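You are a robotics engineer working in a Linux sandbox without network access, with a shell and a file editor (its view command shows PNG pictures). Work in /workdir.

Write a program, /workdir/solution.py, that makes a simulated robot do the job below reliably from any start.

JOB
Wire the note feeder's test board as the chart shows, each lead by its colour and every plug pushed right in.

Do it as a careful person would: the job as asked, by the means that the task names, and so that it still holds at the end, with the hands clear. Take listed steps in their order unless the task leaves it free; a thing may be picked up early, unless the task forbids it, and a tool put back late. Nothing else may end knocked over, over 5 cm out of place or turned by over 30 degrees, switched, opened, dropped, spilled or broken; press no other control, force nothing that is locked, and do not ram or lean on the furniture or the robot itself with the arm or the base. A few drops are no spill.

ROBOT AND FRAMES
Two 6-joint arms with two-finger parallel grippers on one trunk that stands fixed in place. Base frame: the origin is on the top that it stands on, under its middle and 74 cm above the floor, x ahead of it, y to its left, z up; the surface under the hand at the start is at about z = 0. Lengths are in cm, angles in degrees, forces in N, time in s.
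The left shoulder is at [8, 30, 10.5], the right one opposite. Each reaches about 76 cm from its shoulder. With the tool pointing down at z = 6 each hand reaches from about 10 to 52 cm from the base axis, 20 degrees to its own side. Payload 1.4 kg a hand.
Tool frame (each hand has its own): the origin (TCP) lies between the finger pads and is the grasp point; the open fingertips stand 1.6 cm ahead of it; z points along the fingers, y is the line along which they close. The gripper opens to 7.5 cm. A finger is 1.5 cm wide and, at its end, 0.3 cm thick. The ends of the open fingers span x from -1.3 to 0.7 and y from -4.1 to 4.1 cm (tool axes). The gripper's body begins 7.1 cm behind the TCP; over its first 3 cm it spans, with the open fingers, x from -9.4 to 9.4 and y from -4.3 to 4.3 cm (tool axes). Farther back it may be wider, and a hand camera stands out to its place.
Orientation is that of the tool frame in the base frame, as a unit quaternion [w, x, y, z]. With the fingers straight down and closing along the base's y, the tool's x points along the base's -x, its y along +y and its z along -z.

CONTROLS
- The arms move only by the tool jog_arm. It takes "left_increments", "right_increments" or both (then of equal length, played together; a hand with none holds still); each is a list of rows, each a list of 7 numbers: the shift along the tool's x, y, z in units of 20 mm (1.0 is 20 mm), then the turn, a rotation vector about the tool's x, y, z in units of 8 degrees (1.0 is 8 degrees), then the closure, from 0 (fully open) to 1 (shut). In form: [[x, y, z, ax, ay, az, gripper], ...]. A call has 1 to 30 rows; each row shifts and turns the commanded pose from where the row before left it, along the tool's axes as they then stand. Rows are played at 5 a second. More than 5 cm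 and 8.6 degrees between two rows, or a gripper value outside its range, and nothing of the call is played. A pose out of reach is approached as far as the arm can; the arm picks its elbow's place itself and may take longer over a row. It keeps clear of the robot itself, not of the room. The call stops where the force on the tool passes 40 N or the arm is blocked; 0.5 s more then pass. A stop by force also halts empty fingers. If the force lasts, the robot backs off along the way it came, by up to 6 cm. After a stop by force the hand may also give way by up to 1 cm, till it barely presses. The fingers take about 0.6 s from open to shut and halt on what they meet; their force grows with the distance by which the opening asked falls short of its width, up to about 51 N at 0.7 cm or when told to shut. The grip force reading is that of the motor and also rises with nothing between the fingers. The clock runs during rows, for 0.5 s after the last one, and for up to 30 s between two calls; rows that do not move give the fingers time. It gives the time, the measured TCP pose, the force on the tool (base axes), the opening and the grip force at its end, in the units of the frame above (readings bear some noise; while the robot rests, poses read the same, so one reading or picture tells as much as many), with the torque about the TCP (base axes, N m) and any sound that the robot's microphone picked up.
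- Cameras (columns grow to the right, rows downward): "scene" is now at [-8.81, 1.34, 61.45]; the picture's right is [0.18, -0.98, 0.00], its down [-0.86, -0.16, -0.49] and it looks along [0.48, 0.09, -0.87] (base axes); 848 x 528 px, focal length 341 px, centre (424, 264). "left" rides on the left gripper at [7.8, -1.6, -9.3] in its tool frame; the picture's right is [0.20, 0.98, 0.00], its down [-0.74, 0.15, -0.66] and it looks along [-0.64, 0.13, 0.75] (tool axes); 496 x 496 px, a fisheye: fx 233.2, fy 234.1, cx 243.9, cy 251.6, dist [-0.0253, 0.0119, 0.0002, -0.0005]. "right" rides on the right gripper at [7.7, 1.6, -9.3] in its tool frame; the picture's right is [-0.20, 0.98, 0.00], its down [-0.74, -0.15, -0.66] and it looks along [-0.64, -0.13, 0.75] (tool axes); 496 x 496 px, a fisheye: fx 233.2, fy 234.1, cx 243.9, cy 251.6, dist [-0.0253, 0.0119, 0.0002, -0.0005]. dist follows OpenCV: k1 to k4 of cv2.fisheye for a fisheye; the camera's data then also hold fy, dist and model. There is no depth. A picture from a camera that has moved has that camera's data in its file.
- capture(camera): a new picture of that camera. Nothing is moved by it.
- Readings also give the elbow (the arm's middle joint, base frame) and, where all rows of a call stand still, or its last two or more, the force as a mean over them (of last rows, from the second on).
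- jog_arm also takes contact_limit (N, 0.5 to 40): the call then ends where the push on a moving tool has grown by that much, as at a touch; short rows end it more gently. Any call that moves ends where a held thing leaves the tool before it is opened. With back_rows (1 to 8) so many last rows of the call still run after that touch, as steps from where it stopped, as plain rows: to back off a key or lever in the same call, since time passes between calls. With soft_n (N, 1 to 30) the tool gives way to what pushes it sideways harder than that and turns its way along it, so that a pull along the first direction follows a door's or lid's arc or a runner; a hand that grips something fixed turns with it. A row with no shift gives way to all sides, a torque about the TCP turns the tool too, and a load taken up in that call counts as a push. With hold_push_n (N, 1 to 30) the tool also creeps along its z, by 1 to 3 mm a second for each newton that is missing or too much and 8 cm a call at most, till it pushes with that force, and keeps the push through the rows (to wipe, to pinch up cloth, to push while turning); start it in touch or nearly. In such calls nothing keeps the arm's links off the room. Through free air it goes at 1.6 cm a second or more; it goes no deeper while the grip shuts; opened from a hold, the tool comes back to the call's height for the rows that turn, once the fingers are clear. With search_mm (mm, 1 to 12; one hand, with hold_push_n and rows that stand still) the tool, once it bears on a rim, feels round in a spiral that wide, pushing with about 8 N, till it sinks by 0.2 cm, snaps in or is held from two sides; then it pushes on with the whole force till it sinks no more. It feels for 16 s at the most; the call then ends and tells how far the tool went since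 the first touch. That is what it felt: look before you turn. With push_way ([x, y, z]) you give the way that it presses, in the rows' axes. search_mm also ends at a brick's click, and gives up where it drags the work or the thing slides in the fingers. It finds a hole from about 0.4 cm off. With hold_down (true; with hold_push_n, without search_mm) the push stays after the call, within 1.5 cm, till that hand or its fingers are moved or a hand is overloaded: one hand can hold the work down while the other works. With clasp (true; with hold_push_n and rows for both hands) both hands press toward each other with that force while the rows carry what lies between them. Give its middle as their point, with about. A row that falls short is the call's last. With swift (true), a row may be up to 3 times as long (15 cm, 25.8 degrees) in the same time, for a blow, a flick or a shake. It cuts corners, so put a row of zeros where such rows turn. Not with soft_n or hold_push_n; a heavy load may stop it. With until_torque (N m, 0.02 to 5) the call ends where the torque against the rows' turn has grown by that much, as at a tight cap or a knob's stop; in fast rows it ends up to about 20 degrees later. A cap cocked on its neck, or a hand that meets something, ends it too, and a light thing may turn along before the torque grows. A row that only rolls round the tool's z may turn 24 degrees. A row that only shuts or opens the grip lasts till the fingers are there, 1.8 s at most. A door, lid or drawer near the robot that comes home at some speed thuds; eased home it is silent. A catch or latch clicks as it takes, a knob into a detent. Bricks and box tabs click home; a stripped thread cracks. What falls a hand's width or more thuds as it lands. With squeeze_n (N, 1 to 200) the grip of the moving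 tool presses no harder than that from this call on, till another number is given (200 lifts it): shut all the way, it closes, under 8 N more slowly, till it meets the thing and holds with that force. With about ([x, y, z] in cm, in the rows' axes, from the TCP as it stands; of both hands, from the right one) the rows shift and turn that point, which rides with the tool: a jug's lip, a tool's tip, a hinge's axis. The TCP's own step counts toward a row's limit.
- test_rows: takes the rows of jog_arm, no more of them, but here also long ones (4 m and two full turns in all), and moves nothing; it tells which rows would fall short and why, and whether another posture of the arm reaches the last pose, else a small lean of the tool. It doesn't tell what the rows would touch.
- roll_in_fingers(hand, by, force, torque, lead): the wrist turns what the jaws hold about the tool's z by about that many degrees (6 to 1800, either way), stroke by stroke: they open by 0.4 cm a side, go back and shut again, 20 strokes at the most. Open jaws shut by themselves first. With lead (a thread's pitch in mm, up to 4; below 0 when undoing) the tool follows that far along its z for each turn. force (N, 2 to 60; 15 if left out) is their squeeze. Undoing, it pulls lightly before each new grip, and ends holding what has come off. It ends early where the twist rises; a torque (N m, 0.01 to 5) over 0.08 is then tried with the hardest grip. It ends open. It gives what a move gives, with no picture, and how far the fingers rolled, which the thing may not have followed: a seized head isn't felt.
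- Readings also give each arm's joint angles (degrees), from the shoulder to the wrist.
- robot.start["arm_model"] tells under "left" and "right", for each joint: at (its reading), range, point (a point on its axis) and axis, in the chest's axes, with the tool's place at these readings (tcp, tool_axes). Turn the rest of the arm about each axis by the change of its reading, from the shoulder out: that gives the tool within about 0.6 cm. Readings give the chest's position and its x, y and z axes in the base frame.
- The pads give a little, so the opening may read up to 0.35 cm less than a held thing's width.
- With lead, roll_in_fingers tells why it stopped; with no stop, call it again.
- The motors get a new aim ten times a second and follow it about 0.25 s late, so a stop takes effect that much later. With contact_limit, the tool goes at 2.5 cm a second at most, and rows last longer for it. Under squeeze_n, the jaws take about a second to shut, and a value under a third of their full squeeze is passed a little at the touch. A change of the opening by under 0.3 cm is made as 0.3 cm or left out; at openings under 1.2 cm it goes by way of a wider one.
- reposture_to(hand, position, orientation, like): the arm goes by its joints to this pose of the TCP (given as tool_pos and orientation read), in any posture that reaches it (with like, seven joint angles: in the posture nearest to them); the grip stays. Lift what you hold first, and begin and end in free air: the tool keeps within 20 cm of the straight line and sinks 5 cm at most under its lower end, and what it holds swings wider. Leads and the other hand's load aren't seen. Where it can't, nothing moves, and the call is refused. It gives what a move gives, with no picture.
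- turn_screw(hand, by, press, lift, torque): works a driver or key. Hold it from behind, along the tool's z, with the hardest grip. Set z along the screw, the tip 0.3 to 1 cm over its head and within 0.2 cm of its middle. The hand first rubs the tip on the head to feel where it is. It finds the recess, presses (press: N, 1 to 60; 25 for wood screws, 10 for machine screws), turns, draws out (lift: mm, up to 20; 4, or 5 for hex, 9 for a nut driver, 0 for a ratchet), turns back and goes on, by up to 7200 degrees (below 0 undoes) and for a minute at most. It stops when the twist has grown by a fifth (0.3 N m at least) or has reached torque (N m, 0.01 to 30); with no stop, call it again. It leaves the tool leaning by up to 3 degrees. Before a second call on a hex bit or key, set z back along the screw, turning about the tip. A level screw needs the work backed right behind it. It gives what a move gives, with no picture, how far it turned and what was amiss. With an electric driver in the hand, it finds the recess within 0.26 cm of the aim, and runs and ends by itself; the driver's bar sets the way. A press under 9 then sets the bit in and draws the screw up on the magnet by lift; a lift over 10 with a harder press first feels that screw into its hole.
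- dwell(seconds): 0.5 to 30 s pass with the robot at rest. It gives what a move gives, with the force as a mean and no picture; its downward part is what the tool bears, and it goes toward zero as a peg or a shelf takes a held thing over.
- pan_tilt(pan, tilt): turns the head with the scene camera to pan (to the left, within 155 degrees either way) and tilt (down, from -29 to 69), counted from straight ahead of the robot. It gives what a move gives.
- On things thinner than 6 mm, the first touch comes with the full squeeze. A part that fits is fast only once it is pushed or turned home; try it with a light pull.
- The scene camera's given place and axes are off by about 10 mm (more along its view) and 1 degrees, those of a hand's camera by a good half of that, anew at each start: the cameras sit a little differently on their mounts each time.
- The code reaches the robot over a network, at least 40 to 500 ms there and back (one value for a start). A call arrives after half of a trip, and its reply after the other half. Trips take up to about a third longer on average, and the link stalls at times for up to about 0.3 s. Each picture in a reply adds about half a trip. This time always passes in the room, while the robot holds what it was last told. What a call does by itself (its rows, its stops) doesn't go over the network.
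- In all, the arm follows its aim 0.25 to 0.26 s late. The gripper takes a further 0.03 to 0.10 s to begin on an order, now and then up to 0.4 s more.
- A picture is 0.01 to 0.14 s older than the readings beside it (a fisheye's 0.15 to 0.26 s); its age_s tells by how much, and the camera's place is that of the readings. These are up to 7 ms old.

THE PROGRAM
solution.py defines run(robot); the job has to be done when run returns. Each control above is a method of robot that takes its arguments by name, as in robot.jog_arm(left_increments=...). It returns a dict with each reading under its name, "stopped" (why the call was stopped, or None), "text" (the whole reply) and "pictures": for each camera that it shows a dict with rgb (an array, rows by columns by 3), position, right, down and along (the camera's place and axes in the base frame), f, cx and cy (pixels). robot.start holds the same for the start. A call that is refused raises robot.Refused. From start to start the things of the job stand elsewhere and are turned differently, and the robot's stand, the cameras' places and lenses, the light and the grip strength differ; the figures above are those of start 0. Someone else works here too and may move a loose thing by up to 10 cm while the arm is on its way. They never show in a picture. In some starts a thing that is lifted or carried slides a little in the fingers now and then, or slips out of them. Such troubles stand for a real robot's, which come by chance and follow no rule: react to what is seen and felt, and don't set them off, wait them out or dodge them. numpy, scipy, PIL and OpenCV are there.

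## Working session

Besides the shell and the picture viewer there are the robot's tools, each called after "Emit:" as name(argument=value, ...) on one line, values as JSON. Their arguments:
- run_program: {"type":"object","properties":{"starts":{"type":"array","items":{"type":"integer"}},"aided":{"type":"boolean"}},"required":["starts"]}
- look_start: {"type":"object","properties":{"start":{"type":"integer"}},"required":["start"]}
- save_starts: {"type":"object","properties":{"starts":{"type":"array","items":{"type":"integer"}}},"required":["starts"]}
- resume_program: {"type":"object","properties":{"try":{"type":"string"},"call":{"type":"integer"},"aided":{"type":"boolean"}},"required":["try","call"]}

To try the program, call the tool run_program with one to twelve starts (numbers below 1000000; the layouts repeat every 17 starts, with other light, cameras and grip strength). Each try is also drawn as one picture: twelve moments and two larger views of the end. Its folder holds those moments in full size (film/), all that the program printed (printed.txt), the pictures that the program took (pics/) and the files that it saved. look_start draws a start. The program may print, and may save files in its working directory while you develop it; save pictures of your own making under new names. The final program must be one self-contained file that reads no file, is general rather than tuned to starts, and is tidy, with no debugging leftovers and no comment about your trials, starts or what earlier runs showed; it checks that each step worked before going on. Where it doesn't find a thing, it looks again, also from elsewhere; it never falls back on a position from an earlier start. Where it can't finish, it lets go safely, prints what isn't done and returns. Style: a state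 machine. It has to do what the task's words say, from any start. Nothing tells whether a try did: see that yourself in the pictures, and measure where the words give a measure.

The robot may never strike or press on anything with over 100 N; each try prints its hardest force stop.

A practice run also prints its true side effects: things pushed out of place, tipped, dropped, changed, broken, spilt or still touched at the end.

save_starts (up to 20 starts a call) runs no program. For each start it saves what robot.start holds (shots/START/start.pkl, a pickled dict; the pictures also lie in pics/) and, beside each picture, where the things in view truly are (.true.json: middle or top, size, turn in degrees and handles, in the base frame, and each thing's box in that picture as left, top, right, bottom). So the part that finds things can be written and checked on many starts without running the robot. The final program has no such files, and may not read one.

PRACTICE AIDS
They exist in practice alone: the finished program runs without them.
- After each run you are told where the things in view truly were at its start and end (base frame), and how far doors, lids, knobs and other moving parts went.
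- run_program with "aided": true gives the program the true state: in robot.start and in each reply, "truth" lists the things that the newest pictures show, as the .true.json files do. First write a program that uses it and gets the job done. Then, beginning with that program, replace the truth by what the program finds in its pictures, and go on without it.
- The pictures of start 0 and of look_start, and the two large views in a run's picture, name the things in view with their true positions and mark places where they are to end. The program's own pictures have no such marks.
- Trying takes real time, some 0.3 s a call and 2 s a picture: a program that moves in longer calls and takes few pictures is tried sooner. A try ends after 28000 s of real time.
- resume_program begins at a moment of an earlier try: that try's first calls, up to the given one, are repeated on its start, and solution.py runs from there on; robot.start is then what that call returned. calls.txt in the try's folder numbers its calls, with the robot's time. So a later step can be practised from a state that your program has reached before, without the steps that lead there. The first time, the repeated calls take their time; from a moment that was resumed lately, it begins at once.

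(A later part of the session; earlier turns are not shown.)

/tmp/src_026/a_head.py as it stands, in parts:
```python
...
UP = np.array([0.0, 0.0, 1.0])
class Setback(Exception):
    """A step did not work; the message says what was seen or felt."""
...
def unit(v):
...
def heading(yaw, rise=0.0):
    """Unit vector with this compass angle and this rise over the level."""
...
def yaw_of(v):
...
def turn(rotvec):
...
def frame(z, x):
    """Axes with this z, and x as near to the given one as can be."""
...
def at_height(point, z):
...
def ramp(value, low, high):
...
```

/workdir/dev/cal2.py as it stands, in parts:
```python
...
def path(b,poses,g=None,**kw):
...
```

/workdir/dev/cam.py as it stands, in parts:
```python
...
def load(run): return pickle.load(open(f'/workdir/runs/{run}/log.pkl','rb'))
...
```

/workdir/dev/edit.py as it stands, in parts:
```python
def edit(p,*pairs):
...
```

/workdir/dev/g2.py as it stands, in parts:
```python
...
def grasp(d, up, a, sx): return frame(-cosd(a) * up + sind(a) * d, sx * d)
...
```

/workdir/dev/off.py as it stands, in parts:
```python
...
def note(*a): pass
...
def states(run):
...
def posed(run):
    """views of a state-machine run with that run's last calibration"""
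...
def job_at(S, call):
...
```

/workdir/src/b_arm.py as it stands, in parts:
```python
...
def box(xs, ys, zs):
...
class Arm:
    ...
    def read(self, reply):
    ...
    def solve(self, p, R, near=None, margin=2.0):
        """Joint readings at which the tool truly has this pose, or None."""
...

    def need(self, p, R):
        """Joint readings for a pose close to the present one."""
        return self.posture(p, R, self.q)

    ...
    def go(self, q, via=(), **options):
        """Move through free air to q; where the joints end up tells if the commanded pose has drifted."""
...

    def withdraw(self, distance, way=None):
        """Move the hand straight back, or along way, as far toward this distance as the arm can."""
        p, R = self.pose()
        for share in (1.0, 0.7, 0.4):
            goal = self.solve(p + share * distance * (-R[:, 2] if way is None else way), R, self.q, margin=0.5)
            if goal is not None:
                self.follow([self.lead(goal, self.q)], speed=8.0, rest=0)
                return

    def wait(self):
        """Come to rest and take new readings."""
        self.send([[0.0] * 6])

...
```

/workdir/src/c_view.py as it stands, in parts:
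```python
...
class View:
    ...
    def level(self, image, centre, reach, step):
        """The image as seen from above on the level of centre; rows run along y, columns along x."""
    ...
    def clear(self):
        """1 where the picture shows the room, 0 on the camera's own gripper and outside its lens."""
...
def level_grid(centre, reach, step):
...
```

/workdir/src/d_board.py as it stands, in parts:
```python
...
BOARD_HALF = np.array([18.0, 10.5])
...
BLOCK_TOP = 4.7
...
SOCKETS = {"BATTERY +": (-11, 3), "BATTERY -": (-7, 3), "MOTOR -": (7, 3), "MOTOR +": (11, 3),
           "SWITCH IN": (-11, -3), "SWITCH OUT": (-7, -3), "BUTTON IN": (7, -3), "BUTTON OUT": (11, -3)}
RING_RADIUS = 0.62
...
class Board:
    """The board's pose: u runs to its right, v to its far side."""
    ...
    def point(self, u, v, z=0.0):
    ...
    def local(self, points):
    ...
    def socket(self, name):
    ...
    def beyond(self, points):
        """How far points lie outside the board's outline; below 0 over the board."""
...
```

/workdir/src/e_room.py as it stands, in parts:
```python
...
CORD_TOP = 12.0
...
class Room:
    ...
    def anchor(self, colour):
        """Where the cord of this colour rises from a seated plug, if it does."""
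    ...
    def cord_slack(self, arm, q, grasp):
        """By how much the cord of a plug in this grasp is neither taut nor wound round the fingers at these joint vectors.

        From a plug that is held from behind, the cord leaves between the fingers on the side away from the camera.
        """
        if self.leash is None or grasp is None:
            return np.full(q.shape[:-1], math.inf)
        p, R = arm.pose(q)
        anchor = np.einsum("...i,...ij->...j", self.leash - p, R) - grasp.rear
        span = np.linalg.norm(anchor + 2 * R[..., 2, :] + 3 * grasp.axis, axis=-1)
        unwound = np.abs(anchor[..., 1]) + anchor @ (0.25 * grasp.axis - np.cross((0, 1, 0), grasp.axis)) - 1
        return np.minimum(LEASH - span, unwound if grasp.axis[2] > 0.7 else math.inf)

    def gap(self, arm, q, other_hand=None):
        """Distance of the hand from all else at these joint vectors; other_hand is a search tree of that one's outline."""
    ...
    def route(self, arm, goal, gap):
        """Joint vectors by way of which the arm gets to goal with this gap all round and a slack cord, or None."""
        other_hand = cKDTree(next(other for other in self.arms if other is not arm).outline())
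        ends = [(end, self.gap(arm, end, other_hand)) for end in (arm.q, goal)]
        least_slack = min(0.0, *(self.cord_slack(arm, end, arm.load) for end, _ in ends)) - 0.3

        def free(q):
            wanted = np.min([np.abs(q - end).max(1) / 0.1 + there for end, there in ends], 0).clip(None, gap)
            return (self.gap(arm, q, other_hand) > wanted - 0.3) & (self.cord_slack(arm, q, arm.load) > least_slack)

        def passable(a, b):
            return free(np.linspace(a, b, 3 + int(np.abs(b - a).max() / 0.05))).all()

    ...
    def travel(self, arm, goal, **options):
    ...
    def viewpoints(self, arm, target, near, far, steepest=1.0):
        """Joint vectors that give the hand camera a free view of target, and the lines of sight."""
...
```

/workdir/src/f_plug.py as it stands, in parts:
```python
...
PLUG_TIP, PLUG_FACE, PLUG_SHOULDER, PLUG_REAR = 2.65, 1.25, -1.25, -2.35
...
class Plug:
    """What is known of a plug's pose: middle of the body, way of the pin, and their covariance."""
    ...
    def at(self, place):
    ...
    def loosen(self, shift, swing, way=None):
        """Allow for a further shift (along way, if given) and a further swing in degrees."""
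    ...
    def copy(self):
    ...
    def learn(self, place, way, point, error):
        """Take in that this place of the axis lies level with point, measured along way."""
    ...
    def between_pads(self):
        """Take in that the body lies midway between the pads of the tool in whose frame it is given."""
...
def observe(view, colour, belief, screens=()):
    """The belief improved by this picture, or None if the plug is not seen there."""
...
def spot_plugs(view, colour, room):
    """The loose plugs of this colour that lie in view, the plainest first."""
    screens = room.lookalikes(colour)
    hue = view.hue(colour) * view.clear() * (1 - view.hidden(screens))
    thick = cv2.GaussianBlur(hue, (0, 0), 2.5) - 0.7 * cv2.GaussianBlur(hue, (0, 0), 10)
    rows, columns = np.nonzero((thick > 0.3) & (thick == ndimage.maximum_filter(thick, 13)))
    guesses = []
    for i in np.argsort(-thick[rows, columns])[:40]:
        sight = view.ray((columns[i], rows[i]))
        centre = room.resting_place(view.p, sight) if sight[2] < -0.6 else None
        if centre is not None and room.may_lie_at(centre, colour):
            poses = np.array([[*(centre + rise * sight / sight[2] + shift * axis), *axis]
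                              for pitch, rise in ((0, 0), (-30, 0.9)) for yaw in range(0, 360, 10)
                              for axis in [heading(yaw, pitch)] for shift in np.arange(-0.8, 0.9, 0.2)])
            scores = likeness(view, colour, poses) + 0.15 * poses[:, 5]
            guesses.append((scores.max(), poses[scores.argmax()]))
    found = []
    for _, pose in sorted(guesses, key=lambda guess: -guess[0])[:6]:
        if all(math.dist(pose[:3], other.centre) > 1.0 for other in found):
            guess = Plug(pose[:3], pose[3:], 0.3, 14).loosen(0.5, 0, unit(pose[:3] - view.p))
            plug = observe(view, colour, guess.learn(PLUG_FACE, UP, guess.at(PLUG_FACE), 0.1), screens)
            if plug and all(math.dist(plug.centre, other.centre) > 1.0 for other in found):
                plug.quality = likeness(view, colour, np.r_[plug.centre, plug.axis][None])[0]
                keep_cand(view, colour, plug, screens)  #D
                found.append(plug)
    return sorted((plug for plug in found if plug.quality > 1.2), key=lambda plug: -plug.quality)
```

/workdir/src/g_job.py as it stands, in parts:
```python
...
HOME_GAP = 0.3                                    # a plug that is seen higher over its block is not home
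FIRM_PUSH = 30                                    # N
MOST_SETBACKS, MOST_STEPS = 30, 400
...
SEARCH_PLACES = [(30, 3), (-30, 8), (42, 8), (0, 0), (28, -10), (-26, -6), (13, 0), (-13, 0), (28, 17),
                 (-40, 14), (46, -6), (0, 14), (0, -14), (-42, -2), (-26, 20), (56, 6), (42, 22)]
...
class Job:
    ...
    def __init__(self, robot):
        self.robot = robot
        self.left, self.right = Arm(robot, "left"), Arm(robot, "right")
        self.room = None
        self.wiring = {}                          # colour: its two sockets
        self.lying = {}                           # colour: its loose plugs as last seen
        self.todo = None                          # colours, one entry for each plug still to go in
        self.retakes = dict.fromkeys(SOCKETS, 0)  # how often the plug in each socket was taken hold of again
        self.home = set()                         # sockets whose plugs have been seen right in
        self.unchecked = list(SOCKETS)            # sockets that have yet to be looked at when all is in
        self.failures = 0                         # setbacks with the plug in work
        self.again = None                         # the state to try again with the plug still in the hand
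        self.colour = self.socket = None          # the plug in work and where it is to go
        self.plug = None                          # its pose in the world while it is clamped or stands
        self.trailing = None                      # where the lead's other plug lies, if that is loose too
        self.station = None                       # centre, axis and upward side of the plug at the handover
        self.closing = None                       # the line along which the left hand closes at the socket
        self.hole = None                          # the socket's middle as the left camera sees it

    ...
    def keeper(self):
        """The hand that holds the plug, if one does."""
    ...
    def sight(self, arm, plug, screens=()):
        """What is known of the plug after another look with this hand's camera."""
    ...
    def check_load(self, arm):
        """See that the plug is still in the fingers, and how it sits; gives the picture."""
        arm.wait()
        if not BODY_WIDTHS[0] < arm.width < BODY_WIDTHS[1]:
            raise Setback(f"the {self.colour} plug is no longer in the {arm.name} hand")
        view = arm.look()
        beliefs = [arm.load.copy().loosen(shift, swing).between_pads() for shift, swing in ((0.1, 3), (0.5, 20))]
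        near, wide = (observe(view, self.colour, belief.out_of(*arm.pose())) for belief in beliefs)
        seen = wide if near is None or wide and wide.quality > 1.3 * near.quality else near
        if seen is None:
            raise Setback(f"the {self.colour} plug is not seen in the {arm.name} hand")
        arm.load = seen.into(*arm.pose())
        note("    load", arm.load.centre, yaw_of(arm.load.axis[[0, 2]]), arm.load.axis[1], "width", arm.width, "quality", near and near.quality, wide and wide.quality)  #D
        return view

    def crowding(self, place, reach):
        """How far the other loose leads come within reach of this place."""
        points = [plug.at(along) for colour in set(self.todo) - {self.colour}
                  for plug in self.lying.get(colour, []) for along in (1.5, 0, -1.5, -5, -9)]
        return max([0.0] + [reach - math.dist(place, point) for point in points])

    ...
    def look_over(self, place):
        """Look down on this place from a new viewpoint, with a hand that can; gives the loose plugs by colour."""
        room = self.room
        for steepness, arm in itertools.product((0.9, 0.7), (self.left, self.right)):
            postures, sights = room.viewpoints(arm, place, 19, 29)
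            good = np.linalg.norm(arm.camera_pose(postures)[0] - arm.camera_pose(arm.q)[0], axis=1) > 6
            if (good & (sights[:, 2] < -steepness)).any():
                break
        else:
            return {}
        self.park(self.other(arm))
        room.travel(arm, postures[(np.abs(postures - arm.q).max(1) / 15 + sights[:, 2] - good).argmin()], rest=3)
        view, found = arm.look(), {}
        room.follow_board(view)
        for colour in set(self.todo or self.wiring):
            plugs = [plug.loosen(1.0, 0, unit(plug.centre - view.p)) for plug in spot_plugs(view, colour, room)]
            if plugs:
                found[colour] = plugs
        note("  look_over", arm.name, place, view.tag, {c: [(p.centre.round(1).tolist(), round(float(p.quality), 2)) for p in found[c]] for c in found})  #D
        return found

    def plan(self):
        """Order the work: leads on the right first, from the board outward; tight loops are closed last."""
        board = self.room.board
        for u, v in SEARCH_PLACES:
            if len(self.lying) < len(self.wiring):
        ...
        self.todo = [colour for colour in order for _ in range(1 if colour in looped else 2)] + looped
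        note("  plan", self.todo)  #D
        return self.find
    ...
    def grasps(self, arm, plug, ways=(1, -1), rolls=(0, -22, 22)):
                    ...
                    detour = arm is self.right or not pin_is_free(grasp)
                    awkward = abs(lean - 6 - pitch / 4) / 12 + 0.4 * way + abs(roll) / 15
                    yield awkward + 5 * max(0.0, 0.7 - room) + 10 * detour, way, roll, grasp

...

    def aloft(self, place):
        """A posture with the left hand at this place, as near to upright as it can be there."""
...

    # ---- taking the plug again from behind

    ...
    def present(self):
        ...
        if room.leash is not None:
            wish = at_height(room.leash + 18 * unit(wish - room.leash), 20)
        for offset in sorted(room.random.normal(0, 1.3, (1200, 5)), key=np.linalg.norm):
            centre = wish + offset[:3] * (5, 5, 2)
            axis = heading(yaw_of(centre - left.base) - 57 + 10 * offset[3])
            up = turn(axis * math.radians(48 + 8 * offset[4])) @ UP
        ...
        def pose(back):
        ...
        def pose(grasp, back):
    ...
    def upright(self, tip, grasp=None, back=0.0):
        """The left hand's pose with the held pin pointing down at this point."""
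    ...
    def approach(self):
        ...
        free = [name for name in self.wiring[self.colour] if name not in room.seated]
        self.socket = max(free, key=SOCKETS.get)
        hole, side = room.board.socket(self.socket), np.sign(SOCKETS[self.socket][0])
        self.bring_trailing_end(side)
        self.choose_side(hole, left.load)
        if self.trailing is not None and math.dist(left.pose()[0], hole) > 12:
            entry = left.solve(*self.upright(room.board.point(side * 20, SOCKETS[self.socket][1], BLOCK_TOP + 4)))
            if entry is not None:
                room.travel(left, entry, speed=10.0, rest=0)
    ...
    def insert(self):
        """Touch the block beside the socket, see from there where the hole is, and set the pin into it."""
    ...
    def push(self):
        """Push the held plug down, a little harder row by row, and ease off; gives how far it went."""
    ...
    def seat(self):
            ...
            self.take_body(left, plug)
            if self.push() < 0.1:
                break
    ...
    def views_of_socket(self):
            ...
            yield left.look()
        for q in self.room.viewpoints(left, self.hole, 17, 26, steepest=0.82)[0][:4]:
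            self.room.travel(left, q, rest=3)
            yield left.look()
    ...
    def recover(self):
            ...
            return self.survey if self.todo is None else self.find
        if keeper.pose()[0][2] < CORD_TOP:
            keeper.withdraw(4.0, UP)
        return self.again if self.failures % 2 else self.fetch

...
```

```bash
cd /workdir; cat > dev/t44.py <<'E'
exec(open('/workdir/dev/off.py').read())
for s in range(17):
    T={}
    for c in ('scene','left','right'):
        for t in json.load(open(f'/workdir/shots/{s}/pics/000_{c}.true.json'))['things']: T[(t['name'],tuple(t['centre']))]=t
    T=list(T.values())
    b=[t for t in T if 'board' in t['name']][0]; B=Board(*b['centre'][:2],b['yaw'])
    f=lambda n:' '.join(str(B.local(np.array(t['centre']))[:2].round().astype(int)) for t in T if t['name']==n)
    print(s,'base',B.local(np.array([8,30,0]))[:2].round(),'| blue',f('blue plug'),'L',f('blue lead'),'| red',f('red plug'),'| yel',f('yellow plug'),'| blk',f('black plug'),'| shirt',' '.join(str(B.local(np.array(t['centre']))[:2].round()) for t in T if 'shirt' in t['name']))
E
python3 dev/t44.py
```

```text
0 base [ -1. -16.] | blue [-31  14] [-31  18] L [-21  14] | red [25  5] [28  6] | yel [32 10] [36 10] | blk [42  2] [45  4] | shirt 
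1 base [  7. -20.] | blue [-29  -2] [-28   2] L [-20  -3] | red [21 12] [24 12] | yel [28 15] [32 16] | blk [24 24] [28 25] | shirt 
2 base [  5. -22.] | blue [-38   9] [-37  12] L [-29   7] | red [23 11] [27 11] | yel [31 10] [35 11] | blk [40 11] [43 13] | shirt 
3 base [  1. -23.] | blue [-32  11] [-31  15] L [-23  11] | red [23  4] [27  5] | yel [31  5] [35  4] | blk [36 13] [40 15] | shirt 
4 base [  4. -23.] | blue [-38   5] [-41   8] L [-32  13] | red [23  7] [27  8] | yel [30 10] [34 11] | blk [37 17] [41 18] | shirt 
5 base [  4. -17.] | blue [-27   8] [-28  11] L [-18  13] | red [24 10] [28 10] | yel [31 10] [35 10] | blk [42  9] [45  7] | shirt 
6 base [ -1. -23.] | blue [-39  11] [-39  15] L [-30  12] | red [23  5] [27  5] | yel [31  6] [35  6] | blk [40  2] [44  2] | shirt 
7 base [  5. -24.] | blue [-25   2] [-26   5] L [-17   8] | red [22  5] [26  7] | yel [31  7] [35  7] | blk [39 19] [43 20] | shirt 
8 base [  2. -25.] | blue [-40   6] [-42  10] L [-32  12] | red [21  7] [25  7] | yel [27  8] [32  8] | blk [33 19] [37 18] | shirt 
9 base [  2. -22.] | blue [-38   9] [-41  12] L [-32  16] | red [21  8] [25  9] | yel [28 10] [32 10] | blk [35 20] [38 20] | shirt 
10 base [  5. -23.] | blue [-32  -6] [-32  -2] L [-22  -4] | red [20 11] [24 12] | yel [27 12] [31 13] | blk [35  6] [39  7] | shirt 
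11 base [ -8. -21.] | blue [-25  12] [-25  16] L [-15  14] | red [22 -6] [26 -6] | yel [31 -5] [34 -5] | blk [38 -4] [42 -4] | shirt 
12 base [  0. -22.] | blue [-35   0] [-37   4] L [-27   6] | red [22  8] [26  9] | yel [29 13] [33 13] | blk [37 20] [40 22] | shirt 
13 base [ -5. -25.] | blue [-39  12] [-37  16] L [-29  10] | red [23 -1] [27 -2] | yel [30 -4] [34 -6] | blk [38  6] [42  4] | shirt 
14 base [ -0. -24.] | blue [-32   1] [-33   5] L [-23   5] | red [21  6] [25  7] | yel [28 11] [32 12] | blk [33 19] [36 17] | shirt 
15 base [ -1. -25.] | blue [-32   8] [-33  12] L [-24  13] | red [22 -2] [26 -3] | yel [31 -4] [35 -4] | blk [30  5] [33  7] | shirt 
16 base [  4. -23.] | blue [-29  11] [-27  15] L [-20   7] | red [25  3] [29  3] | yel [33  8] [37  8] | blk [30 17] [34 17] | shirt 
```

```bash
cd /workdir; awk '/STATE find black/{c++} c==1||c==2' runs/029_start8/notes.txt | grep -v settle | cut -c1-220 | head -70; cat dev/fits.py; cat dev/t37.py
```

```text
STATE find black SWITCH OUT call 359 t 771.0
    board 0.18 0.14 [2.01 1.09 0.  ]
    observe 362 black [0.92 0.9  0.25] 40 [-0.02 -0.03  0.12] [2.64 7.06 0.11]
    observe 362 black [0.86 0.84 0.36] 40 [-0.09  0.03  0.1 ] [4.26 5.76 1.4 ]
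  look_over left [47.33 -5.84  0.  ] 362 {'black': [([46.5, -7.9, 1.2], 1.67), ([48.3, -4.6, 1.2], 1.59)]}
STATE pick black SWITCH OUT call 362 t 780.5
  pick left [48.3  -4.59  1.2 ] [ 0.77 -0.28 -0.58] -1 0 120.67 cost 2.04
    observe 364 black [0.84 0.83 0.69] 24 [ 0.41 -0.08 -0.58] [ 1.79 -0.93  2.82]
    belief left [48.31 -4.55  0.93] [ 0.79 -0.23 -0.57] truth [0.01 0.35 0.25]
    observe 369 black [0.83 0.75 0.45] 26 [ 0.23 -0.08 -0.48] [ 0.86 -1.74  2.19]
    belief left [47.53 -4.38  1.19] [ 0.83 -0.22 -0.51] truth [-0.09 -0.43  0.51]
    down [ 0.35 -0.34  0.07] [ 0.  -1.2  1.4]
SETBACK pick the left hand shut to 0.0 cm, not on a plug's body
STATE recover black SWITCH OUT call 373 t 802.7
STATE find black SWITCH OUT call 378 t 813.8
    board 0.0 0.0 None
    observe 381 black [0.8  0.79 0.58] 40 [-0.06  0.07  0.05] [ 2.69  7.48 -2.44]
    observe 381 black [0.84 0.84 0.44] 40 [-0.74  0.38  0.05] [4.25 4.12 2.8 ]
  look_over left [47.42 -6.23  0.  ] 381 {'black': [([48.4, -4.2, 1.5], 1.62), ([46.6, -7.4, 1.2], 1.55)]}
STATE pick black SWITCH OUT call 381 t 825.1
  pick left [46.61 -7.42  1.22] [ 0.67 -0.44 -0.6 ] -1 0 112.46 cost 2.99
    observe 383 black [0.84 0.79 0.59] 24 [-0.47 -0.36 -1.66] [1.46 0.88 1.  ]
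    belief left [46.29 -7.87 -0.56] [ 0.67 -0.42 -0.62] truth [-0.05  0.08 -1.26]
    observe 388 black [0.72 0.55 0.32] 26 [ 0.48 -0.45  0.28] [-0.11 -5.93  5.4 ]
    belief left [44.83 -7.19  1.31] [ 0.83 -0.38 -0.42] truth [-0.58 -1.42  0.65]
    down [ 0.18 -0.08  0.36] [-3.1  3.1 -1. ]
SETBACK pick the left hand shut to 0.0 cm, not on a plug's body
STATE recover black SWITCH OUT call 394 t 850.9
"""fits.py run:tag,tag ... : draw kept fits of each picture (1st green, 2nd magenta; prior cyan)"""
exec(open('/workdir/dev/off.py').read())
import argparse
ap=argparse.ArgumentParser(); ap.add_argument('items',nargs='+'); ap.add_argument('-c',type=int,default=4); ap.add_argument('-z',type=int,default=3); ap.add_argument('-s',type=int,default=110); ap.add_argument('-p',action='store_true'); ap.add_argument('-g',type=float,default=0.6)
a=ap.parse_args(); ims=[]
for item in a.items:
    run,tags=item.split(':'); log=loadlog(run); F=pickle.load(open(f'/workdir/runs/{run}/fits.pkl','rb'))
    for t in eval('['+tags+']'):
        fs=[f for f in F if f[0]==t]
        if not fs: print('none',t); continue
        v=View(list(log[t][2]['pictures'].values())[0]); v.p,v.R=fs[0][2],fs[0][3]; P=[]
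        for f in fs[:2]: p=Plug(f[7],f[8]); p.seen=f[10]; P.append(p)
        if a.p: P=(P+P)[:2]+[Plug(fs[0][4],fs[0][5])]
        im=draw(v,P,a.s,a.z,g=a.g); cv2.putText(im,f'{run[9:]}:{t}',(4,16),0,0.6,(255,255,0),1); ims.append(im)
mont(ims,cols=a.c,scale=1,out='/tmp/m.png')
"""t37.py out run...: candidate features"""
exec(open('/workdir/dev/off.py').read())
import re
D=[]
def keep_cand(v,c,p,screens):
    pose=np.r_[p.centre,p.axis]; seen=exposed(v,pose,screens); (i,),(o,),(e,)=outline_fit(v,c,pose[None])
    a=unit(np.cross(p.axis,p.centre-v.p)); G=np.array([[p.at(s)+t*a for s in np.arange(-3,3.6,0.1)] for t in np.arange(-1.2,1.21,0.1)])
    d=min([np.linalg.norm(np.cross(p.centre-t,unit(t-v.p))) for t in T]+[9])
    D.append(dict(run=run,call=v.call,c=c,d=d,q=p.quality,cord=0,seen=seen,i=i,o=o,e=e,hue=v.sample(v.hue(c),G),lev=v.sample(v.logs()[0],G),dist=math.dist(p.centre,v.p),pose=pose,im=draw(v,[p],size=80,zoom=2)))
for run in sys.argv[2:]:
    A,V,log,B,TB=posed(run); S=states(run)
    calls=[int(m.group(1)) for m in re.finditer(r'look_over \w+ \[[^\]]*\] (\d+)',open(f'/workdir/runs/{run}/notes.txt').read())]
    for v in V:
        if v.call not in calls: continue
        _,job=job_at(S,v.call-1); room=job.room; tb=[t for t in v.truth if 'board' in t['name']]
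        if tb and math.dist(tb[0]['centre'][:2],TB.centre[:2])>1 or math.dist(room.board.centre,B.centre)>1 and 0: continue
        if math.dist(room.board.centre,TB.centre)>3: continue
        for c in COLOURS:
            if sum(x==c for x in room.seated.values())==2: continue
            T=[room.board.point(*TB.local(np.array(t['centre']))) for t in v.truth if t['name']==c+' plug' and not(5.3<t['centre'][2]<6.5)]
            spot_plugs(v,c,room)
        v.cache.clear()
pickle.dump(D,open(sys.argv[1],'wb')); print(len(D))
```

```bash
cd /workdir; python3 dev/fits.py 029_start8:342,345,350,362,364,369,381,383,388 -s 130 -z 3 -c 3
```

```text
none 342
none 350
```

View /tmp/m.png

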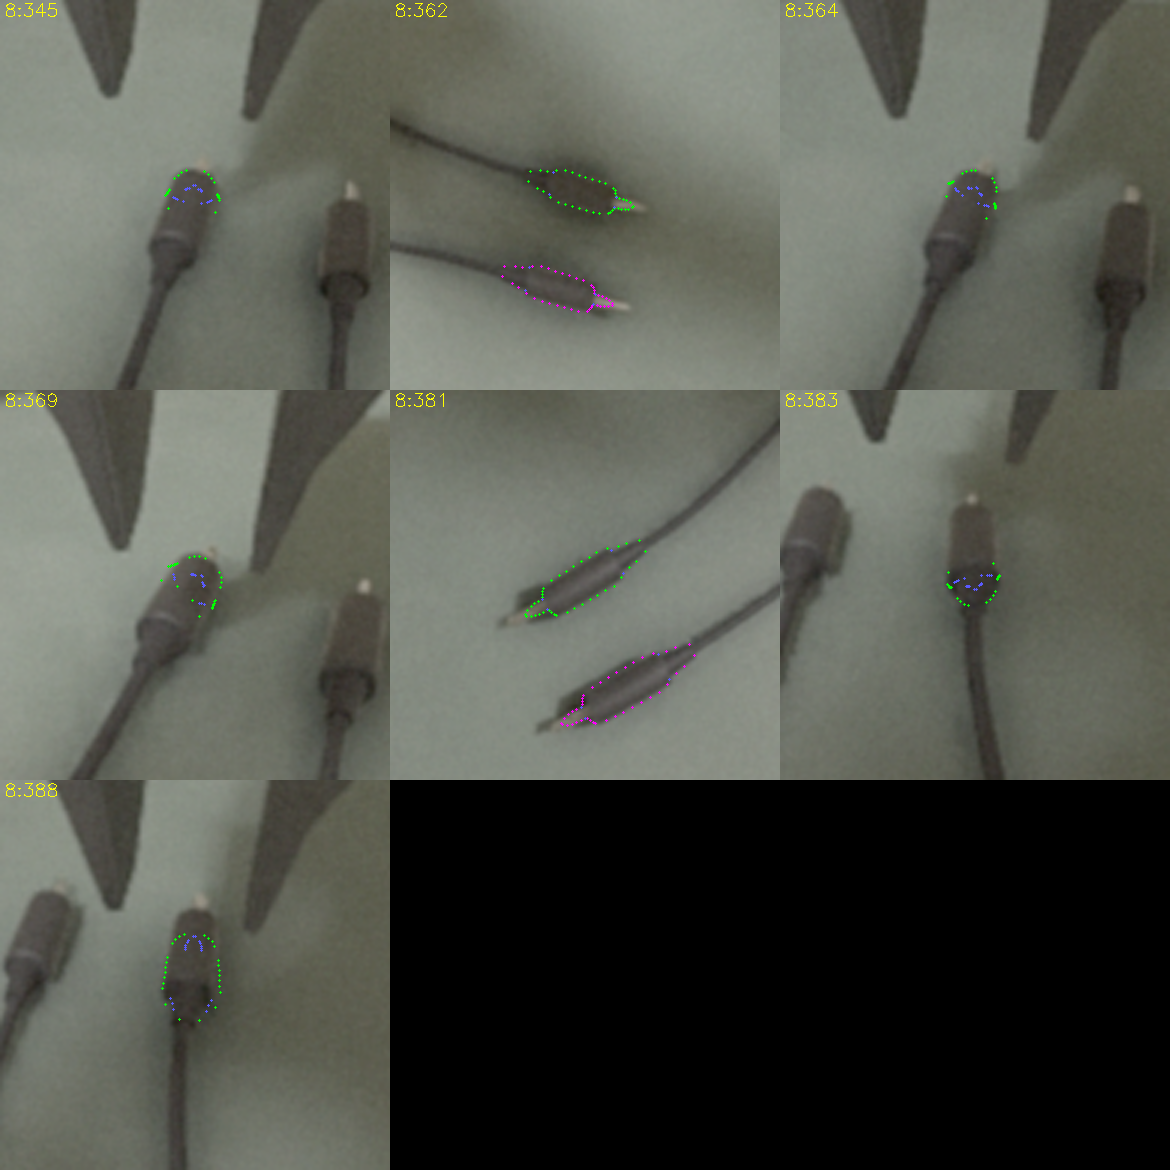

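```bash
cd /workdir; cp -r src /tmp/src_029; cat > /tmp/e1.py <<'E'
import sys; sys.path.insert(0,'/workdir/dev')
from edit import edit
edit('b_arm.py',
('''    def need(self, p, R):''','''    def aloft(self, p, R):
        """Joint readings with the tool at p, leaning outward from the axes R no more than it must."""
        hinge = np.cross(unit(at_height(p, 0) - self.base), UP)
        for lean in np.radians(range(0, 120, 10)):
            q = self.solve(p, turn(lean * hinge) @ R, margin=5)
            if q is not None:
                return q
        raise Setback(f"the {self.name} arm cannot rise to {np.round(p, 1)}")

    def need(self, p, R):'''),
('''    def wait(self):''','''    def rise(self, height):
        """Go straight up to this height, if the hand is lower."""
        p, R = self.pose()
        if p[2] < height:
            self.go(self.aloft(at_height(p, height), R), speed=10.0, rest=0)

    def wait(self):'''),
('''    def withdraw(self, distance, way=None):
        """Move the hand straight back, or along way, as far toward this distance as the arm can."""''','''    def withdraw(self, distance):
        """Move the hand straight back, as far toward this distance as the arm can."""'''),
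('''p + share * distance * (-R[:, 2] if way is None else way)''','''p - share * distance * R[:, 2]'''),
)
edit('e_room.py',
('''        unwound = np.abs(anchor[..., 1]) + anchor @ (0.25 * grasp.axis - np.cross((0, 1, 0), grasp.axis)) - 1
''','''        unwound = 0.45 * np.abs(anchor[..., 1]) - anchor @ np.cross((0, 1, 0), grasp.axis) - 0.5
'''),
(('''        ends = [(end, self.gap(arm, end, other_hand))''','''        def passable(a, b):'''),'''
        def leeway(q):
            return np.stack([self.gap(arm, q, other_hand), self.cord_slack(arm, q, arm.load)], -1)

        ends = [(end, leeway(end)) for end in (arm.q, goal)]

        def free(q):
            wanted = np.min([np.abs(q - end).max(1, keepdims=True) / 0.1 + there for end, there in ends], 0)
            return (leeway(q) > np.minimum(wanted, (gap, 0)) - 0.3).all(1)

'''),
)
edit('f_plug.py',
('''            poses = np.array([[*(centre + rise * sight / sight[2] + shift * axis), *axis]
                              for pitch, rise in ((0, 0), (-30, 0.9)) for yaw in range(0, 360, 10)
''','''            slopes = [(0, 0), (-30, 0.9)] if room.board.beyond(centre) < 6 else [(0, 0)]
            poses = np.array([[*(centre + rise * sight / sight[2] + shift * axis), *axis]
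                              for pitch, rise in slopes for yaw in range(0, 360, 10)
'''),
('''            plug = observe(view, colour, guess.learn(PLUG_FACE, UP, guess.at(PLUG_FACE), 0.1), screens)
''','''            guess.learn(PLUG_FACE, UP, guess.at(PLUG_FACE), 0.1).learn(PLUG_REAR, UP, guess.rear, 0.5)
            plug = observe(view, colour, guess, screens)
'''),
)
edit('g_job.py',
('''        beliefs = [arm.load.copy().loosen(shift, swing).between_pads() for shift, swing in ((0.1, 3), (0.5, 20))]
''','''        slips = (0.1, 3), (0.5, 15 if arm.load.axis[2] > 0.7 else 3)
        beliefs = [arm.load.copy().loosen(*slip).between_pads() for slip in slips]
'''),
('''wide.quality > 1.3 * near.quality''','''wide.quality > max(1.5 * near.quality, 0.14)'''),
('''for along in (1.5, 0, -1.5, -5, -9)]''','''for along in (1.5, 0, -1.5, -5, -9, -13)]'''),
('''        room.travel(arm, postures[(np.abs(postures - arm.q).max(1) / 15 + sights[:, 2] - good).argmin()], rest=3)
''','''        over_edge = np.maximum(0, sights @ (place - room.board.centre) / 20 + 0.15)
        costs = np.abs(postures - arm.q).max(1) / 15 + sights[:, 2] + 0.3 * over_edge - good
        room.travel(arm, postures[costs.argmin()], rest=3)
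'''),
(('''        """Order the work: leads on the right''','''        note("  plan", self.todo)'''),'''        """See where the leads lie, and order the work: the inner sockets first, then the outer ones from the left."""
        for u, v in SEARCH_PLACES:
            if len(self.lying) < len(self.wiring):
                self.lying = self.look_over(self.room.board.point(u, v)) | self.lying
        first = {colour: min(SOCKETS[name] for name in names) for colour, names in self.wiring.items()}
        self.todo = sorted(2 * list(first), key=lambda colour: (abs(first[colour][0]), first[colour]))
'''),
('''                    awkward = abs(lean - 6 - pitch / 4) / 12 + 0.4 * way + abs(roll) / 15
''','''                    end_on = max(0.0, unit(grasp.centre - arm.mount[0]) @ grasp.axis - 0.8)
                    awkward = abs(lean - 6 - pitch / 4) / 12 + 0.4 * way + abs(roll) / 15 + 15 * end_on
'''),
(('''    def aloft(self, place):''','''    # ---- taking the plug again from behind'''),'''    def lifted(self, place, roll=70.0):
        """A posture with the left hand at this place, its camera turned so far from the base toward the right."""
        return self.left.aloft(place, frame(-UP, heading(yaw_of(self.left.base - place) + roll)))

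    def bring_trailing_end(self, side):
        """Lift the whole lead and lay its loose end down on this side of the board, unless it lies there."""
        board, arm = self.room.board, self.left
        if self.trailing is None or side * board.local(self.trailing)[0] > BOARD_HALF[0]:
            return
        spot = min((board.point(side * 28, v) for v in range(-12, 9, 2)),
                   key=lambda spot: self.crowding(spot, 12) + 0.3 * abs(math.dist(spot, arm.base) - 35))
        note("  swing", self.trailing, spot, board.local(spot))  #D
        inward = unit(board.centre - spot)
        self.room.travel(arm, self.lifted(at_height(self.trailing, 25)))
        arm.go(self.lifted(at_height(spot, 47)), [self.lifted(at_height(self.trailing, 47))], rest=8)
        arm.go(self.lifted(at_height(spot + 9 * inward, 21)), [self.lifted(at_height(spot + inward, 33))], speed=8.0)
        self.trailing = spot

'''),
('''            wish = at_height(room.leash + 18 * unit(wish - room.leash), 20)
''','''            wish = at_height(room.leash + 18 * unit(wish - room.leash), 20)
            if at_height(left.pose()[0] - room.leash, 0) @ (wish - room.leash) < 0:
                room.travel(left, self.lifted(room.leash + 18 * UP, roll=0.0), speed=12.0, rest=0)
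'''),
('''        self.socket = max(free, key=SOCKETS.get)
        hole, side = room.board.socket(self.socket), np.sign(SOCKETS[self.socket][0])
        self.bring_trailing_end(side)
''','''        self.socket = min(free, key=lambda name: SOCKETS[name][0] - SOCKETS[name][1])
        hole = room.board.socket(self.socket)
        self.bring_trailing_end(np.sign(SOCKETS[self.socket][0]))
'''),
('''            entry = left.solve(*self.upright(room.board.point(side * 20, SOCKETS[self.socket][1], BLOCK_TOP + 4)))
''','''            entry = left.solve(*self.upright(hole + 11 * unit(at_height(self.trailing - hole, 0)) + 4 * UP))
'''),
('''            if self.push() < 0.1:''','''            if self.push() < 0.17:'''),
('''        for q in self.room.viewpoints(left, self.hole, 17, 26, steepest=0.82)[0][:4]:
''','''        left.rise(CLEAR_HEIGHT)
        for q in self.room.viewpoints(left, self.hole, 17, 26, steepest=0.82)[0][:4]:
'''),
('''                    self.failures = 0
                    return self.find
''','''                    self.failures = 0
                    self.left.rise(CLEAR_HEIGHT)
                    return self.find
'''),
('''        if keeper.pose()[0][2] < CORD_TOP:
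            keeper.withdraw(4.0, UP)
''','''        keeper.rise(CORD_TOP + 2)
'''),
('''FIRM_PUSH = 30 ''','''CLEAR_HEIGHT = 20.0                               # an empty hand that has risen so far is out of the cords
FIRM_PUSH = 30 '''),
)
E
python3 /tmp/e1.py; cat dev/edit.py
cat > dev/t45.py <<'E'
"""t45.py runs: check views: standing quality, ring score, truth"""
exec(open('/workdir/dev/off.py').read())
import re
def ring_score(view, where, reach=0.5):
    step, half = 0.04, 0.88
    radius = np.linalg.norm(level_grid(np.zeros(3), half, step), axis=-1)
    pattern = ramp(radius, RING_RADIUS - 0.06, RING_RADIUS + 0.06).astype(np.float32)
    green = view.level(view.rgb[..., 1].astype(np.float32), where, reach + half, step)
    return cv2.matchTemplate(green, pattern, cv2.TM_CCOEFF_NORMED).max()
for run in sys.argv[1:]:
    A,V,log,B,TB=posed(run); S=states(run); N=open(f'/workdir/runs/{run}/notes.txt').read(); V={v.call:v for v in V}
    for m in re.finditer(r'    check (\d+) (\w+ \S+) (.*) truth (.*)',N):
        c=int(m.group(1)); v=V[c]; _,j=job_at(S,c-1); 
        if j.socket!=m.group(2): continue
        block = j.hole + box((-1, 1), (-1, 1), (-2, -0.15))
        belief = Plug(j.hole + (PLUG_FACE + 0.3) * UP, -UP, 0.06, 1).loosen(0.4, 0, UP)
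        p=observe(v,j.colour,belief,[block])
        print(run[4:],c,j.colour,j.socket,'q %.2f gap %.2f'%((p.quality,p.at(PLUG_FACE)[2]-BLOCK_TOP) if p else (0,0)),'ring %.2f'%ring_score(v,j.hole),m.group(4)[7:40])
        v.cache.clear()
E
python3 dev/t45.py 029_start11 029_start13 029_start8 029_start0 029_start5 029_start2
```

```text
def edit(p,*pairs):
    p='/workdir/src/'+p; s=open(p).read()
    for a,b in pairs:
        if isinstance(a,tuple):
            i=s.index(a[0]); j=s.index(a[1],i); s=s[:i]+b+s[j:]
        else:
            assert s.count(a)==1,(p,a,s.count(a)); s=s.replace(a,b)
    open(p,'w').write(s)
start11 146 red BATTERY + q 0.62 gap -0.02 ring 0.65 [ 0.02,  0.15, -1.4 ]), 0)
start11 228 yellow BUTTON IN q 0.56 gap -0.03 ring 0.43 [ 0.02, -0.03, -1.4 ]), 0)
start11 313 yellow SWITCH OUT q 0.53 gap 0.15 ring 0.58 [ 0.02,  0.01, -1.4 ]), 0)
start11 392 black MOTOR - q 0.63 gap -0.02 ring 0.68 [-0.02, -0.01, -1.4 ]), 1)
start11 549 black BATTERY - q 0.05 gap -0.02 ring 0.67 [ 0.31,  2.02, -2.5 ]), 39)
start11 551 black BATTERY - q 0.10 gap -0.04 ring 0.98 [ 1.08,  2.15, -2.7 ]), 47)
start11 644 blue MOTOR + q 0.64 gap -0.02 ring 0.69 [-0.02,  0.01, -1.4 ]), 0)
start11 727 red SWITCH IN q 0.63 gap -0.02 ring 0.64 [ 0.11, -0.06, -1.4 ]), 0)
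start11 804 blue BUTTON OUT q 0.47 gap -0.01 ring 0.56 [ 0.03,  0.1 , -1.4 ]), 1)
start11 806 blue BUTTON OUT q 0.50 gap -0.19 ring 0.55 [ 0.03,  0.1 , -1.4 ]), 1)
start11 808 yellow BUTTON IN q 0.42 gap -0.01 ring 0.58 [ 0.03, -0.02, -1.4 ]), 0)
start11 810 yellow SWITCH OUT q 0.51 gap 0.01 ring 0.38 [ 0.05, -0.03, -1.4 ]), 0)
start11 812 red SWITCH IN q 0.59 gap 0.01 ring 0.68 [ 0.11, -0.06, -1.4 ]), 0)
start11 814 blue MOTOR + q 0.57 gap -0.29 ring 0.64 [-0.02,  0.01, -1.4 ]), 0)
start11 816 black MOTOR - q 0.27 gap -0.36 ring 0.74 [ 0.03, -0.02, -1.4 ]), 0)
start11 818 black BATTERY - q 0.10 gap -0.11 ring 0.96 [ 1.13,  2.24, -2.7 ]), 47)
start11 820 red BATTERY + q 0.41 gap 0.00 ring 0.65 [-0.03, -0.1 , -1.4 ]), 0)
start13 144 red BATTERY + q 0.63 gap 0.00 ring 0.65 [-0.11, -0.02, -1.4 ]), 1)
start13 242 yellow BUTTON IN q 0.53 gap 0.00 ring 0.53 [-0.04, -0.08, -1.4 ]), 1)
start13 503 black MOTOR - q 0.61 gap -0.02 ring 0.69 [-0.01, -0.01, -1.4 ]), 1)
start13 593 black BATTERY - q 0.74 gap -0.01 ring 0.68 [ 0.04, -0.07, -1.4 ]), 0)
start13 684 blue MOTOR + q 0.61 gap 0.06 ring 0.70 [ 0.05, -0.03, -1.4 ]), 0)
start13 884 red SWITCH IN q 0.69 gap 0.05 ring 0.68 [-0.04,  0.13, -1.4 ]), 1)
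start13 980 blue BUTTON OUT q 0.36 gap 0.13 ring 0.58 [-0.06, -0.09, -1.2 ]), 2)
start13 1058 yellow SWITCH OUT q 0.48 gap 0.08 ring 0.35 [-0.07,  0.07, -1.4 ]), 0)
start13 1060 blue BUTTON OUT q 0.34 gap 0.35 ring 0.57 [-0.06, -0.09, -1.1 ]), 0)
start13 1062 blue BUTTON OUT q 0.57 gap -0.02 ring 0.68 [-0.06, -0.09, -1.1 ]), 0)
start13 1064 yellow BUTTON IN q 0.51 gap 0.27 ring 0.38 [-0.02, -0.02, -1.4 ]), 2)
start13 1066 yellow SWITCH OUT q 0.23 gap 0.10 ring 0.53 [-0.07,  0.07, -1.4 ]), 0)
start13 1068 red SWITCH IN q 0.57 gap -0.06 ring 0.68 [-0.04,  0.13, -1.4 ]), 1)
start13 1070 blue MOTOR + q 0.47 gap 0.17 ring 0.55 [-0.02, -0.06, -1.4 ]), 0)
start13 1072 black MOTOR - q 0.54 gap -0.06 ring 0.63 [ 0.01,  0.01, -1.4 ]), 0)
start13 1074 black BATTERY - q 0.39 gap -0.11 ring 0.58 [-0.04,  0.1 , -1.4 ]), 0)
start13 1076 red BATTERY + q 0.22 gap -0.10 ring 0.65 [-0.01,  0.16, -1.4 ]), 0)
start8 144 red BATTERY + q 0.67 gap -0.03 ring 0.66 [ 0.02,  0.07, -1.4 ]), 0)
start8 245 yellow BUTTON IN q 0.55 gap -0.01 ring 0.57 [-0.05,  0.01, -1.4 ]), 0)
start8 340 yellow SWITCH OUT q 0.53 gap -0.02 ring 0.55 [-0.04,  0.15, -1.4 ]), 1)
start8 502 black MOTOR - q 0.49 gap -0.03 ring 0.66 [ 0.03, -0.05, -1.4 ]), 1)
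start8 649 black BATTERY - q 0.41 gap -0.07 ring 0.67 [ 0.01,  0.04, -1.4 ]), 0)
start8 765 blue MOTOR + q 0.66 gap -0.01 ring 0.66 [ 0.07, -0.04, -1.4 ]), 1)
start8 863 red SWITCH IN q 0.63 gap 0.05 ring 0.60 [-0.03,  0.14, -1.4 ]), 1)
start8 944 blue BUTTON OUT q 0.48 gap -0.02 ring 0.58 [ 0.01, -0.05, -1.4 ]), 0)
start8 946 blue BUTTON OUT q 0.36 gap -0.20 ring 0.58 [ 0.01, -0.05, -1.4 ]), 0)
start8 948 yellow BUTTON IN q 0.43 gap -0.17 ring 0.50 [-0.01, -0.04, -1.4 ]), 0)
start8 950 yellow SWITCH OUT q 0.44 gap 0.01 ring 0.47 [-0.05,  0.03, -1.4 ]), 0)
start8 952 red SWITCH IN q 0.66 gap 0.08 ring 0.58 [-0.03,  0.14, -1.4 ]), 0)
start8 954 blue MOTOR + q 0.59 gap -0.25 ring 0.63 [-0.06, -0.1 , -1.4 ]), 1)
start8 956 black MOTOR - q 0.31 gap -0.28 ring 0.47 [-0.04, -0.  , -1.4 ]), 0)
start8 958 black BATTERY - q 0.62 gap 0.07 ring 0.68 [ 0.01,  0.04, -1.4 ]), 0)
start8 960 red BATTERY + q 0.36 gap 0.14 ring 0.47 [-0.01,  0.05, -1.4 ]), 0)
start0 149 red BATTERY + q 0.61 gap -0.04 ring 0.66 [-0.06,  0.11, -1.4 ]), 0)
start0 234 yellow BUTTON IN q 0.48 gap 0.00 ring 0.44 [-0.05,  0.02, -1.4 ]), 1)
start0 307 yellow SWITCH OUT q 0.51 gap 0.09 ring 0.50 [-0.05,  0.08, -1.4 ]), 1)
start0 392 black MOTOR - q 0.58 gap -0.03 ring 0.68 [-0.05,  0.02, -1.4 ]), 0)
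start0 657 blue MOTOR + q 0.30 gap -0.04 ring 0.71 [ 0.04, -0.06, -1.4 ]), 0)
start0 735 red SWITCH IN q 0.64 gap -0.05 ring 0.68 [-0.01,  0.15, -1.4 ]), 1)
start0 864 blue BUTTON OUT q 0.58 gap -0.08 ring 0.60 [-0.08, -0.14, -1.4 ]), 0)
start0 1087 black BATTERY - q 0.64 gap 0.02 ring 0.68 [ 0.01, -0.04, -1.4 ]), 1)
start0 1089 blue BUTTON OUT q 0.60 gap -0.14 ring 0.56 [-0.08, -0.14, -1.4 ]), 0)
start0 1091 yellow BUTTON IN q 0.47 gap -0.12 ring 0.52 [-0.02, -0.06, -1.4 ]), 0)
start0 1093 yellow SWITCH OUT q 0.55 gap 0.10 ring 0.30 [-0.03, -0.02, -1.4 ]), 0)
start0 1095 red SWITCH IN q 0.64 gap 0.20 ring 0.66 [-0.09, -0.02, -1.4 ]), 0)
start0 1097 blue MOTOR + q 0.31 gap -0.20 ring 0.53 [-0.02, -0.06, -1.4 ]), 0)
start0 1099 black MOTOR - q 0.60 gap -0.19 ring 0.62 [ 0.01, -0.07, -1.4 ]), 0)
start0 1101 black BATTERY - q 0.45 gap 0.02 ring 0.61 [ 0.01, -0.04, -1.4 ]), 1)
start0 1103 red BATTERY + q 0.51 gap -0.22 ring 0.58 [-0.04,  0.06, -1.4 ]), 0)
start5 141 red BATTERY + q 0.67 gap -0.10 ring 0.63 [-0.03, -0.06, -1.3 ]), 1)
start5 217 yellow BUTTON IN q 0.56 gap -0.00 ring 0.56 [ 0.03, -0.02, -1.4 ]), 1)
start5 292 yellow SWITCH OUT q 0.47 gap 0.14 ring 0.58 [-0.02,  0.1 , -1.3 ]), 1)
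start5 433 black MOTOR - q 0.29 gap -0.01 ring 0.56 [ 0.01, -0.  , -1.3 ]), 1)
start5 507 black BATTERY - q 0.58 gap -0.09 ring 0.69 [-0.03,  0.02, -1.3 ]), 0)
start5 603 blue MOTOR + q 0.38 gap -0.02 ring 0.77 [ 0.  , -0.01, -1.4 ]), 1)
start5 697 red SWITCH IN q 0.58 gap -0.05 ring 0.62 [ 0.  , -0.09, -1.4 ]), 0)
start5 770 blue BUTTON OUT q 0.56 gap -0.03 ring 0.61 [ 0.01, -0.02, -1.4 ]), 1)
start5 772 blue BUTTON OUT q 0.57 gap -0.00 ring 0.61 [ 0.01, -0.02, -1.4 ]), 1)
start5 774 yellow BUTTON IN q 0.25 gap -0.04 ring 0.64 [ 0.01, -0.06, -1.4 ]), 1)
start5 776 yellow SWITCH OUT q 0.10 gap 0.06 ring 0.48 [ 0.  , -0.05, -1.4 ]), 0)
start5 778 red SWITCH IN q 0.06 gap 0.37 ring 0.31 [-0.  ,  0.01, -1.4 ]), 0)
start5 780 red SWITCH IN q 0.34 gap -0.83 ring 0.50 [-0.  ,  0.01, -1.4 ]), 0)
start5 782 blue MOTOR + q 0.46 gap 0.19 ring 0.56 [ 0.  , -0.01, -1.4 ]), 0)
start5 784 black MOTOR - q 0.47 gap 0.03 ring 0.59 [ 0.  , -0.05, -1.4 ]), 0)
start5 786 black BATTERY - q 0.27 gap -0.71 ring 0.45 [-0.01, -0.04, -1.4 ]), 0)
start5 788 red BATTERY + q -0.01 gap 0.10 ring 0.46 [-0.01, -0.08, -1.4 ]), 0)
start5 790 red BATTERY + q 0.00 gap 0.00 ring 0.53 [-0.01, -0.08, -1.4 ]), 0)
start5 792 red BATTERY + q 0.20 gap -0.16 ring 0.44 [-0.01, -0.08, -1.4 ]), 0)
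start2 149 red BATTERY + q 0.60 gap 0.02 ring 0.63 [ 0.05, -0.01, -1.4 ]), 1)
start2 228 yellow BUTTON IN q 0.59 gap 0.01 ring 0.65 [ 0.01,  0.03, -1.4 ]), 0)
start2 314 yellow SWITCH OUT q 0.53 gap 0.05 ring 0.54 [ 0.01,  0.03, -1.4 ]), 1)
start2 391 black MOTOR - q 0.33 gap -0.00 ring 0.78 [ 0.09, -0.01, -1.4 ]), 1)
start2 476 black BATTERY - q 0.62 gap -0.04 ring 0.69 [ 0.01, -0.02, -1.4 ]), 0)
```

```bash
cd /workdir; awk '/STATE insert blue BUTTON OUT call 936/{f=1} /STATE find/{f=0} f' runs/029_start13/notes.txt | cut -c1-200 | grep -v 'push'; python3 dev/pv.py 029_start13 938,940,944,948,960,980,1060,1062 -m left -c 4 -s 0.8 ; cat dev/pv.py
```

```text
STATE insert blue BUTTON OUT call 936 t 1748.2
    observe 938 blue [0.65 0.48 0.5 ] 37 [ 0.06  0.14 -0.05] [ 0.96  0.82 -0.  ]
    observe 938 blue [0.62 0.48 0.5 ] 41 [ 0.24  0.49 -0.28] [-1.62  1.34  0.02]
    load [0.26 0.01 1.16] 62.91 0.01 width 1.12 quality 0.24 0.24
    board 0.56 0.56 [0. 0. 0.]
    hole [ 0.09  0.44 -0.  ]
    peck [-0.34  0.82  0.  ] depth 0.05 [-1.4  0.9  7.2] truth (array([-0.02,  5.94, -1.4 ]), 0)
    observe 940 blue [0.62 0.62 0.52] 36 [ 0.09  0.13 -0.11] [ 0.81 -1.05 -0.  ]
    miss [-0.36  0.5   0.  ] False tilt [ 0.51 -0.06] truth (array([-0.93,  0.49,  0.  ]), 1)
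    peck [ 0.02  0.32 -0.  ] depth 0.02 [-0.7  0.5  7.4] truth (array([-0.93,  0.49,  0.  ]), 1)
    observe 942 blue [0.58 0.58 0.54] 35 [ 0.11  0.19 -0.19] [ 5.39 -3.13 -0.01]
    miss [-0.08  0.17  0.  ] False tilt [0.15 0.58] truth (array([-0.38,  0.3 ,  0.  ]), 1)
    peck [ 0.06  0.23 -0.  ] depth -0.02 [-0.2  0.   8. ] truth (array([-0.38,  0.3 ,  0.  ]), 1)
    observe 944 blue [0.6  0.6  0.57] 34 [ 0.07  0.12 -0.11] [ 4.48 -2.41 -0.01]
    miss [0.06 0.19 0.  ] False tilt [0.1  0.86] truth (array([-0.24,  0.28,  0.  ]), 1)
    peck [-0.02  0.04 -0.  ] depth 0.33 [-0.5  0.8  4.2] truth (array([-0.24,  0.28,  0.  ]), 1)
STATE seat blue BUTTON OUT call 945 t 1772.0
    eased [-0.05 -0.16 -1.22] [-1.7 -0.4  3.4] advance 0.89
    truth (array([-0.06, -0.09, -1.2 ]), 1)
    eased [-0.12  0.02 -1.33] [-1.3  0.7  2.9] advance 0.11
    truth (array([-0.06, -0.09, -1.2 ]), 1)
    eased [-0.09 -0.02 -1.41] [-0.9  0.6  1.1] advance 0.09
STATE check blue BUTTON OUT call 978 t 1829.2
    observe 980 blue [0.73 0.64 0.56] 30 [ 0.1  -0.03 -0.2 ] [ 0.58 -2.4   0.  ]
    check 980 BUTTON OUT (array([ 0.09, -0.05,  0.13]), np.float64(0.36009789183730045)) truth (array([-0.06, -0.09, -1.2 ]), 2)
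[938, 940, 944, 980, 1060, 1062]
"""pv.py run calls [-s scale -c cols -k crop]: pictures of these calls"""
import sys,glob,os,pickle,argparse,numpy as np
from PIL import Image, ImageDraw
sys.path.insert(0,'/workdir/dev'); from mont import mont
ap=argparse.ArgumentParser(); ap.add_argument('run'); ap.add_argument('calls'); ap.add_argument('-c',type=int,default=4); ap.add_argument('-s',type=float,default=0.7); ap.add_argument('-k',default=None); ap.add_argument('-g',type=float,default=0.7); ap.add_argument('-m',default='left,right,scene')
a=ap.parse_args(); d=glob.glob(f'/workdir/runs/{a.run}')[0]; log=pickle.load(open(d+'/log.pkl','rb'))
want=set()
for part in a.calls.split(','):
    lo,_,hi=part.partition('-'); want|=set(range(int(lo),int(hi or lo)+1))
ims=[]
for c in a.m.split(','):
    files=sorted(glob.glob(f'{d}/pics/*_{c}.png'),key=lambda f:int(os.path.basename(f).split('_')[0]))
    calls=[i for i,(n,kw,r) in enumerate(log) if c in r.get('pictures',{})]
    for i,f in zip(calls,files[len(files)-len(calls):]):
        if i in want:
            x=np.array(Image.open(f).convert('RGB'))/255.
            if c!='scene': x=np.rot90(x,2)
            im=Image.fromarray((x**a.g*255).astype(np.uint8))
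            if a.k: im=im.crop(eval(a.k))
            ImageDraw.Draw(im).text((3,3),f'{i} {c}',fill=(255,255,0)); ims.append((i,np.array(im)))
ims.sort(key=lambda t:t[0]); mont([x for _,x in ims],cols=a.c,scale=a.s,out='/tmp/m.png'); print([i for i,_ in ims])
```

```bash
cd /workdir; python3 dev/fits.py 029_start13:938,940,944,980,1060,1062 -s 130 -z 3 -c 3
```

```text
(no output)
```

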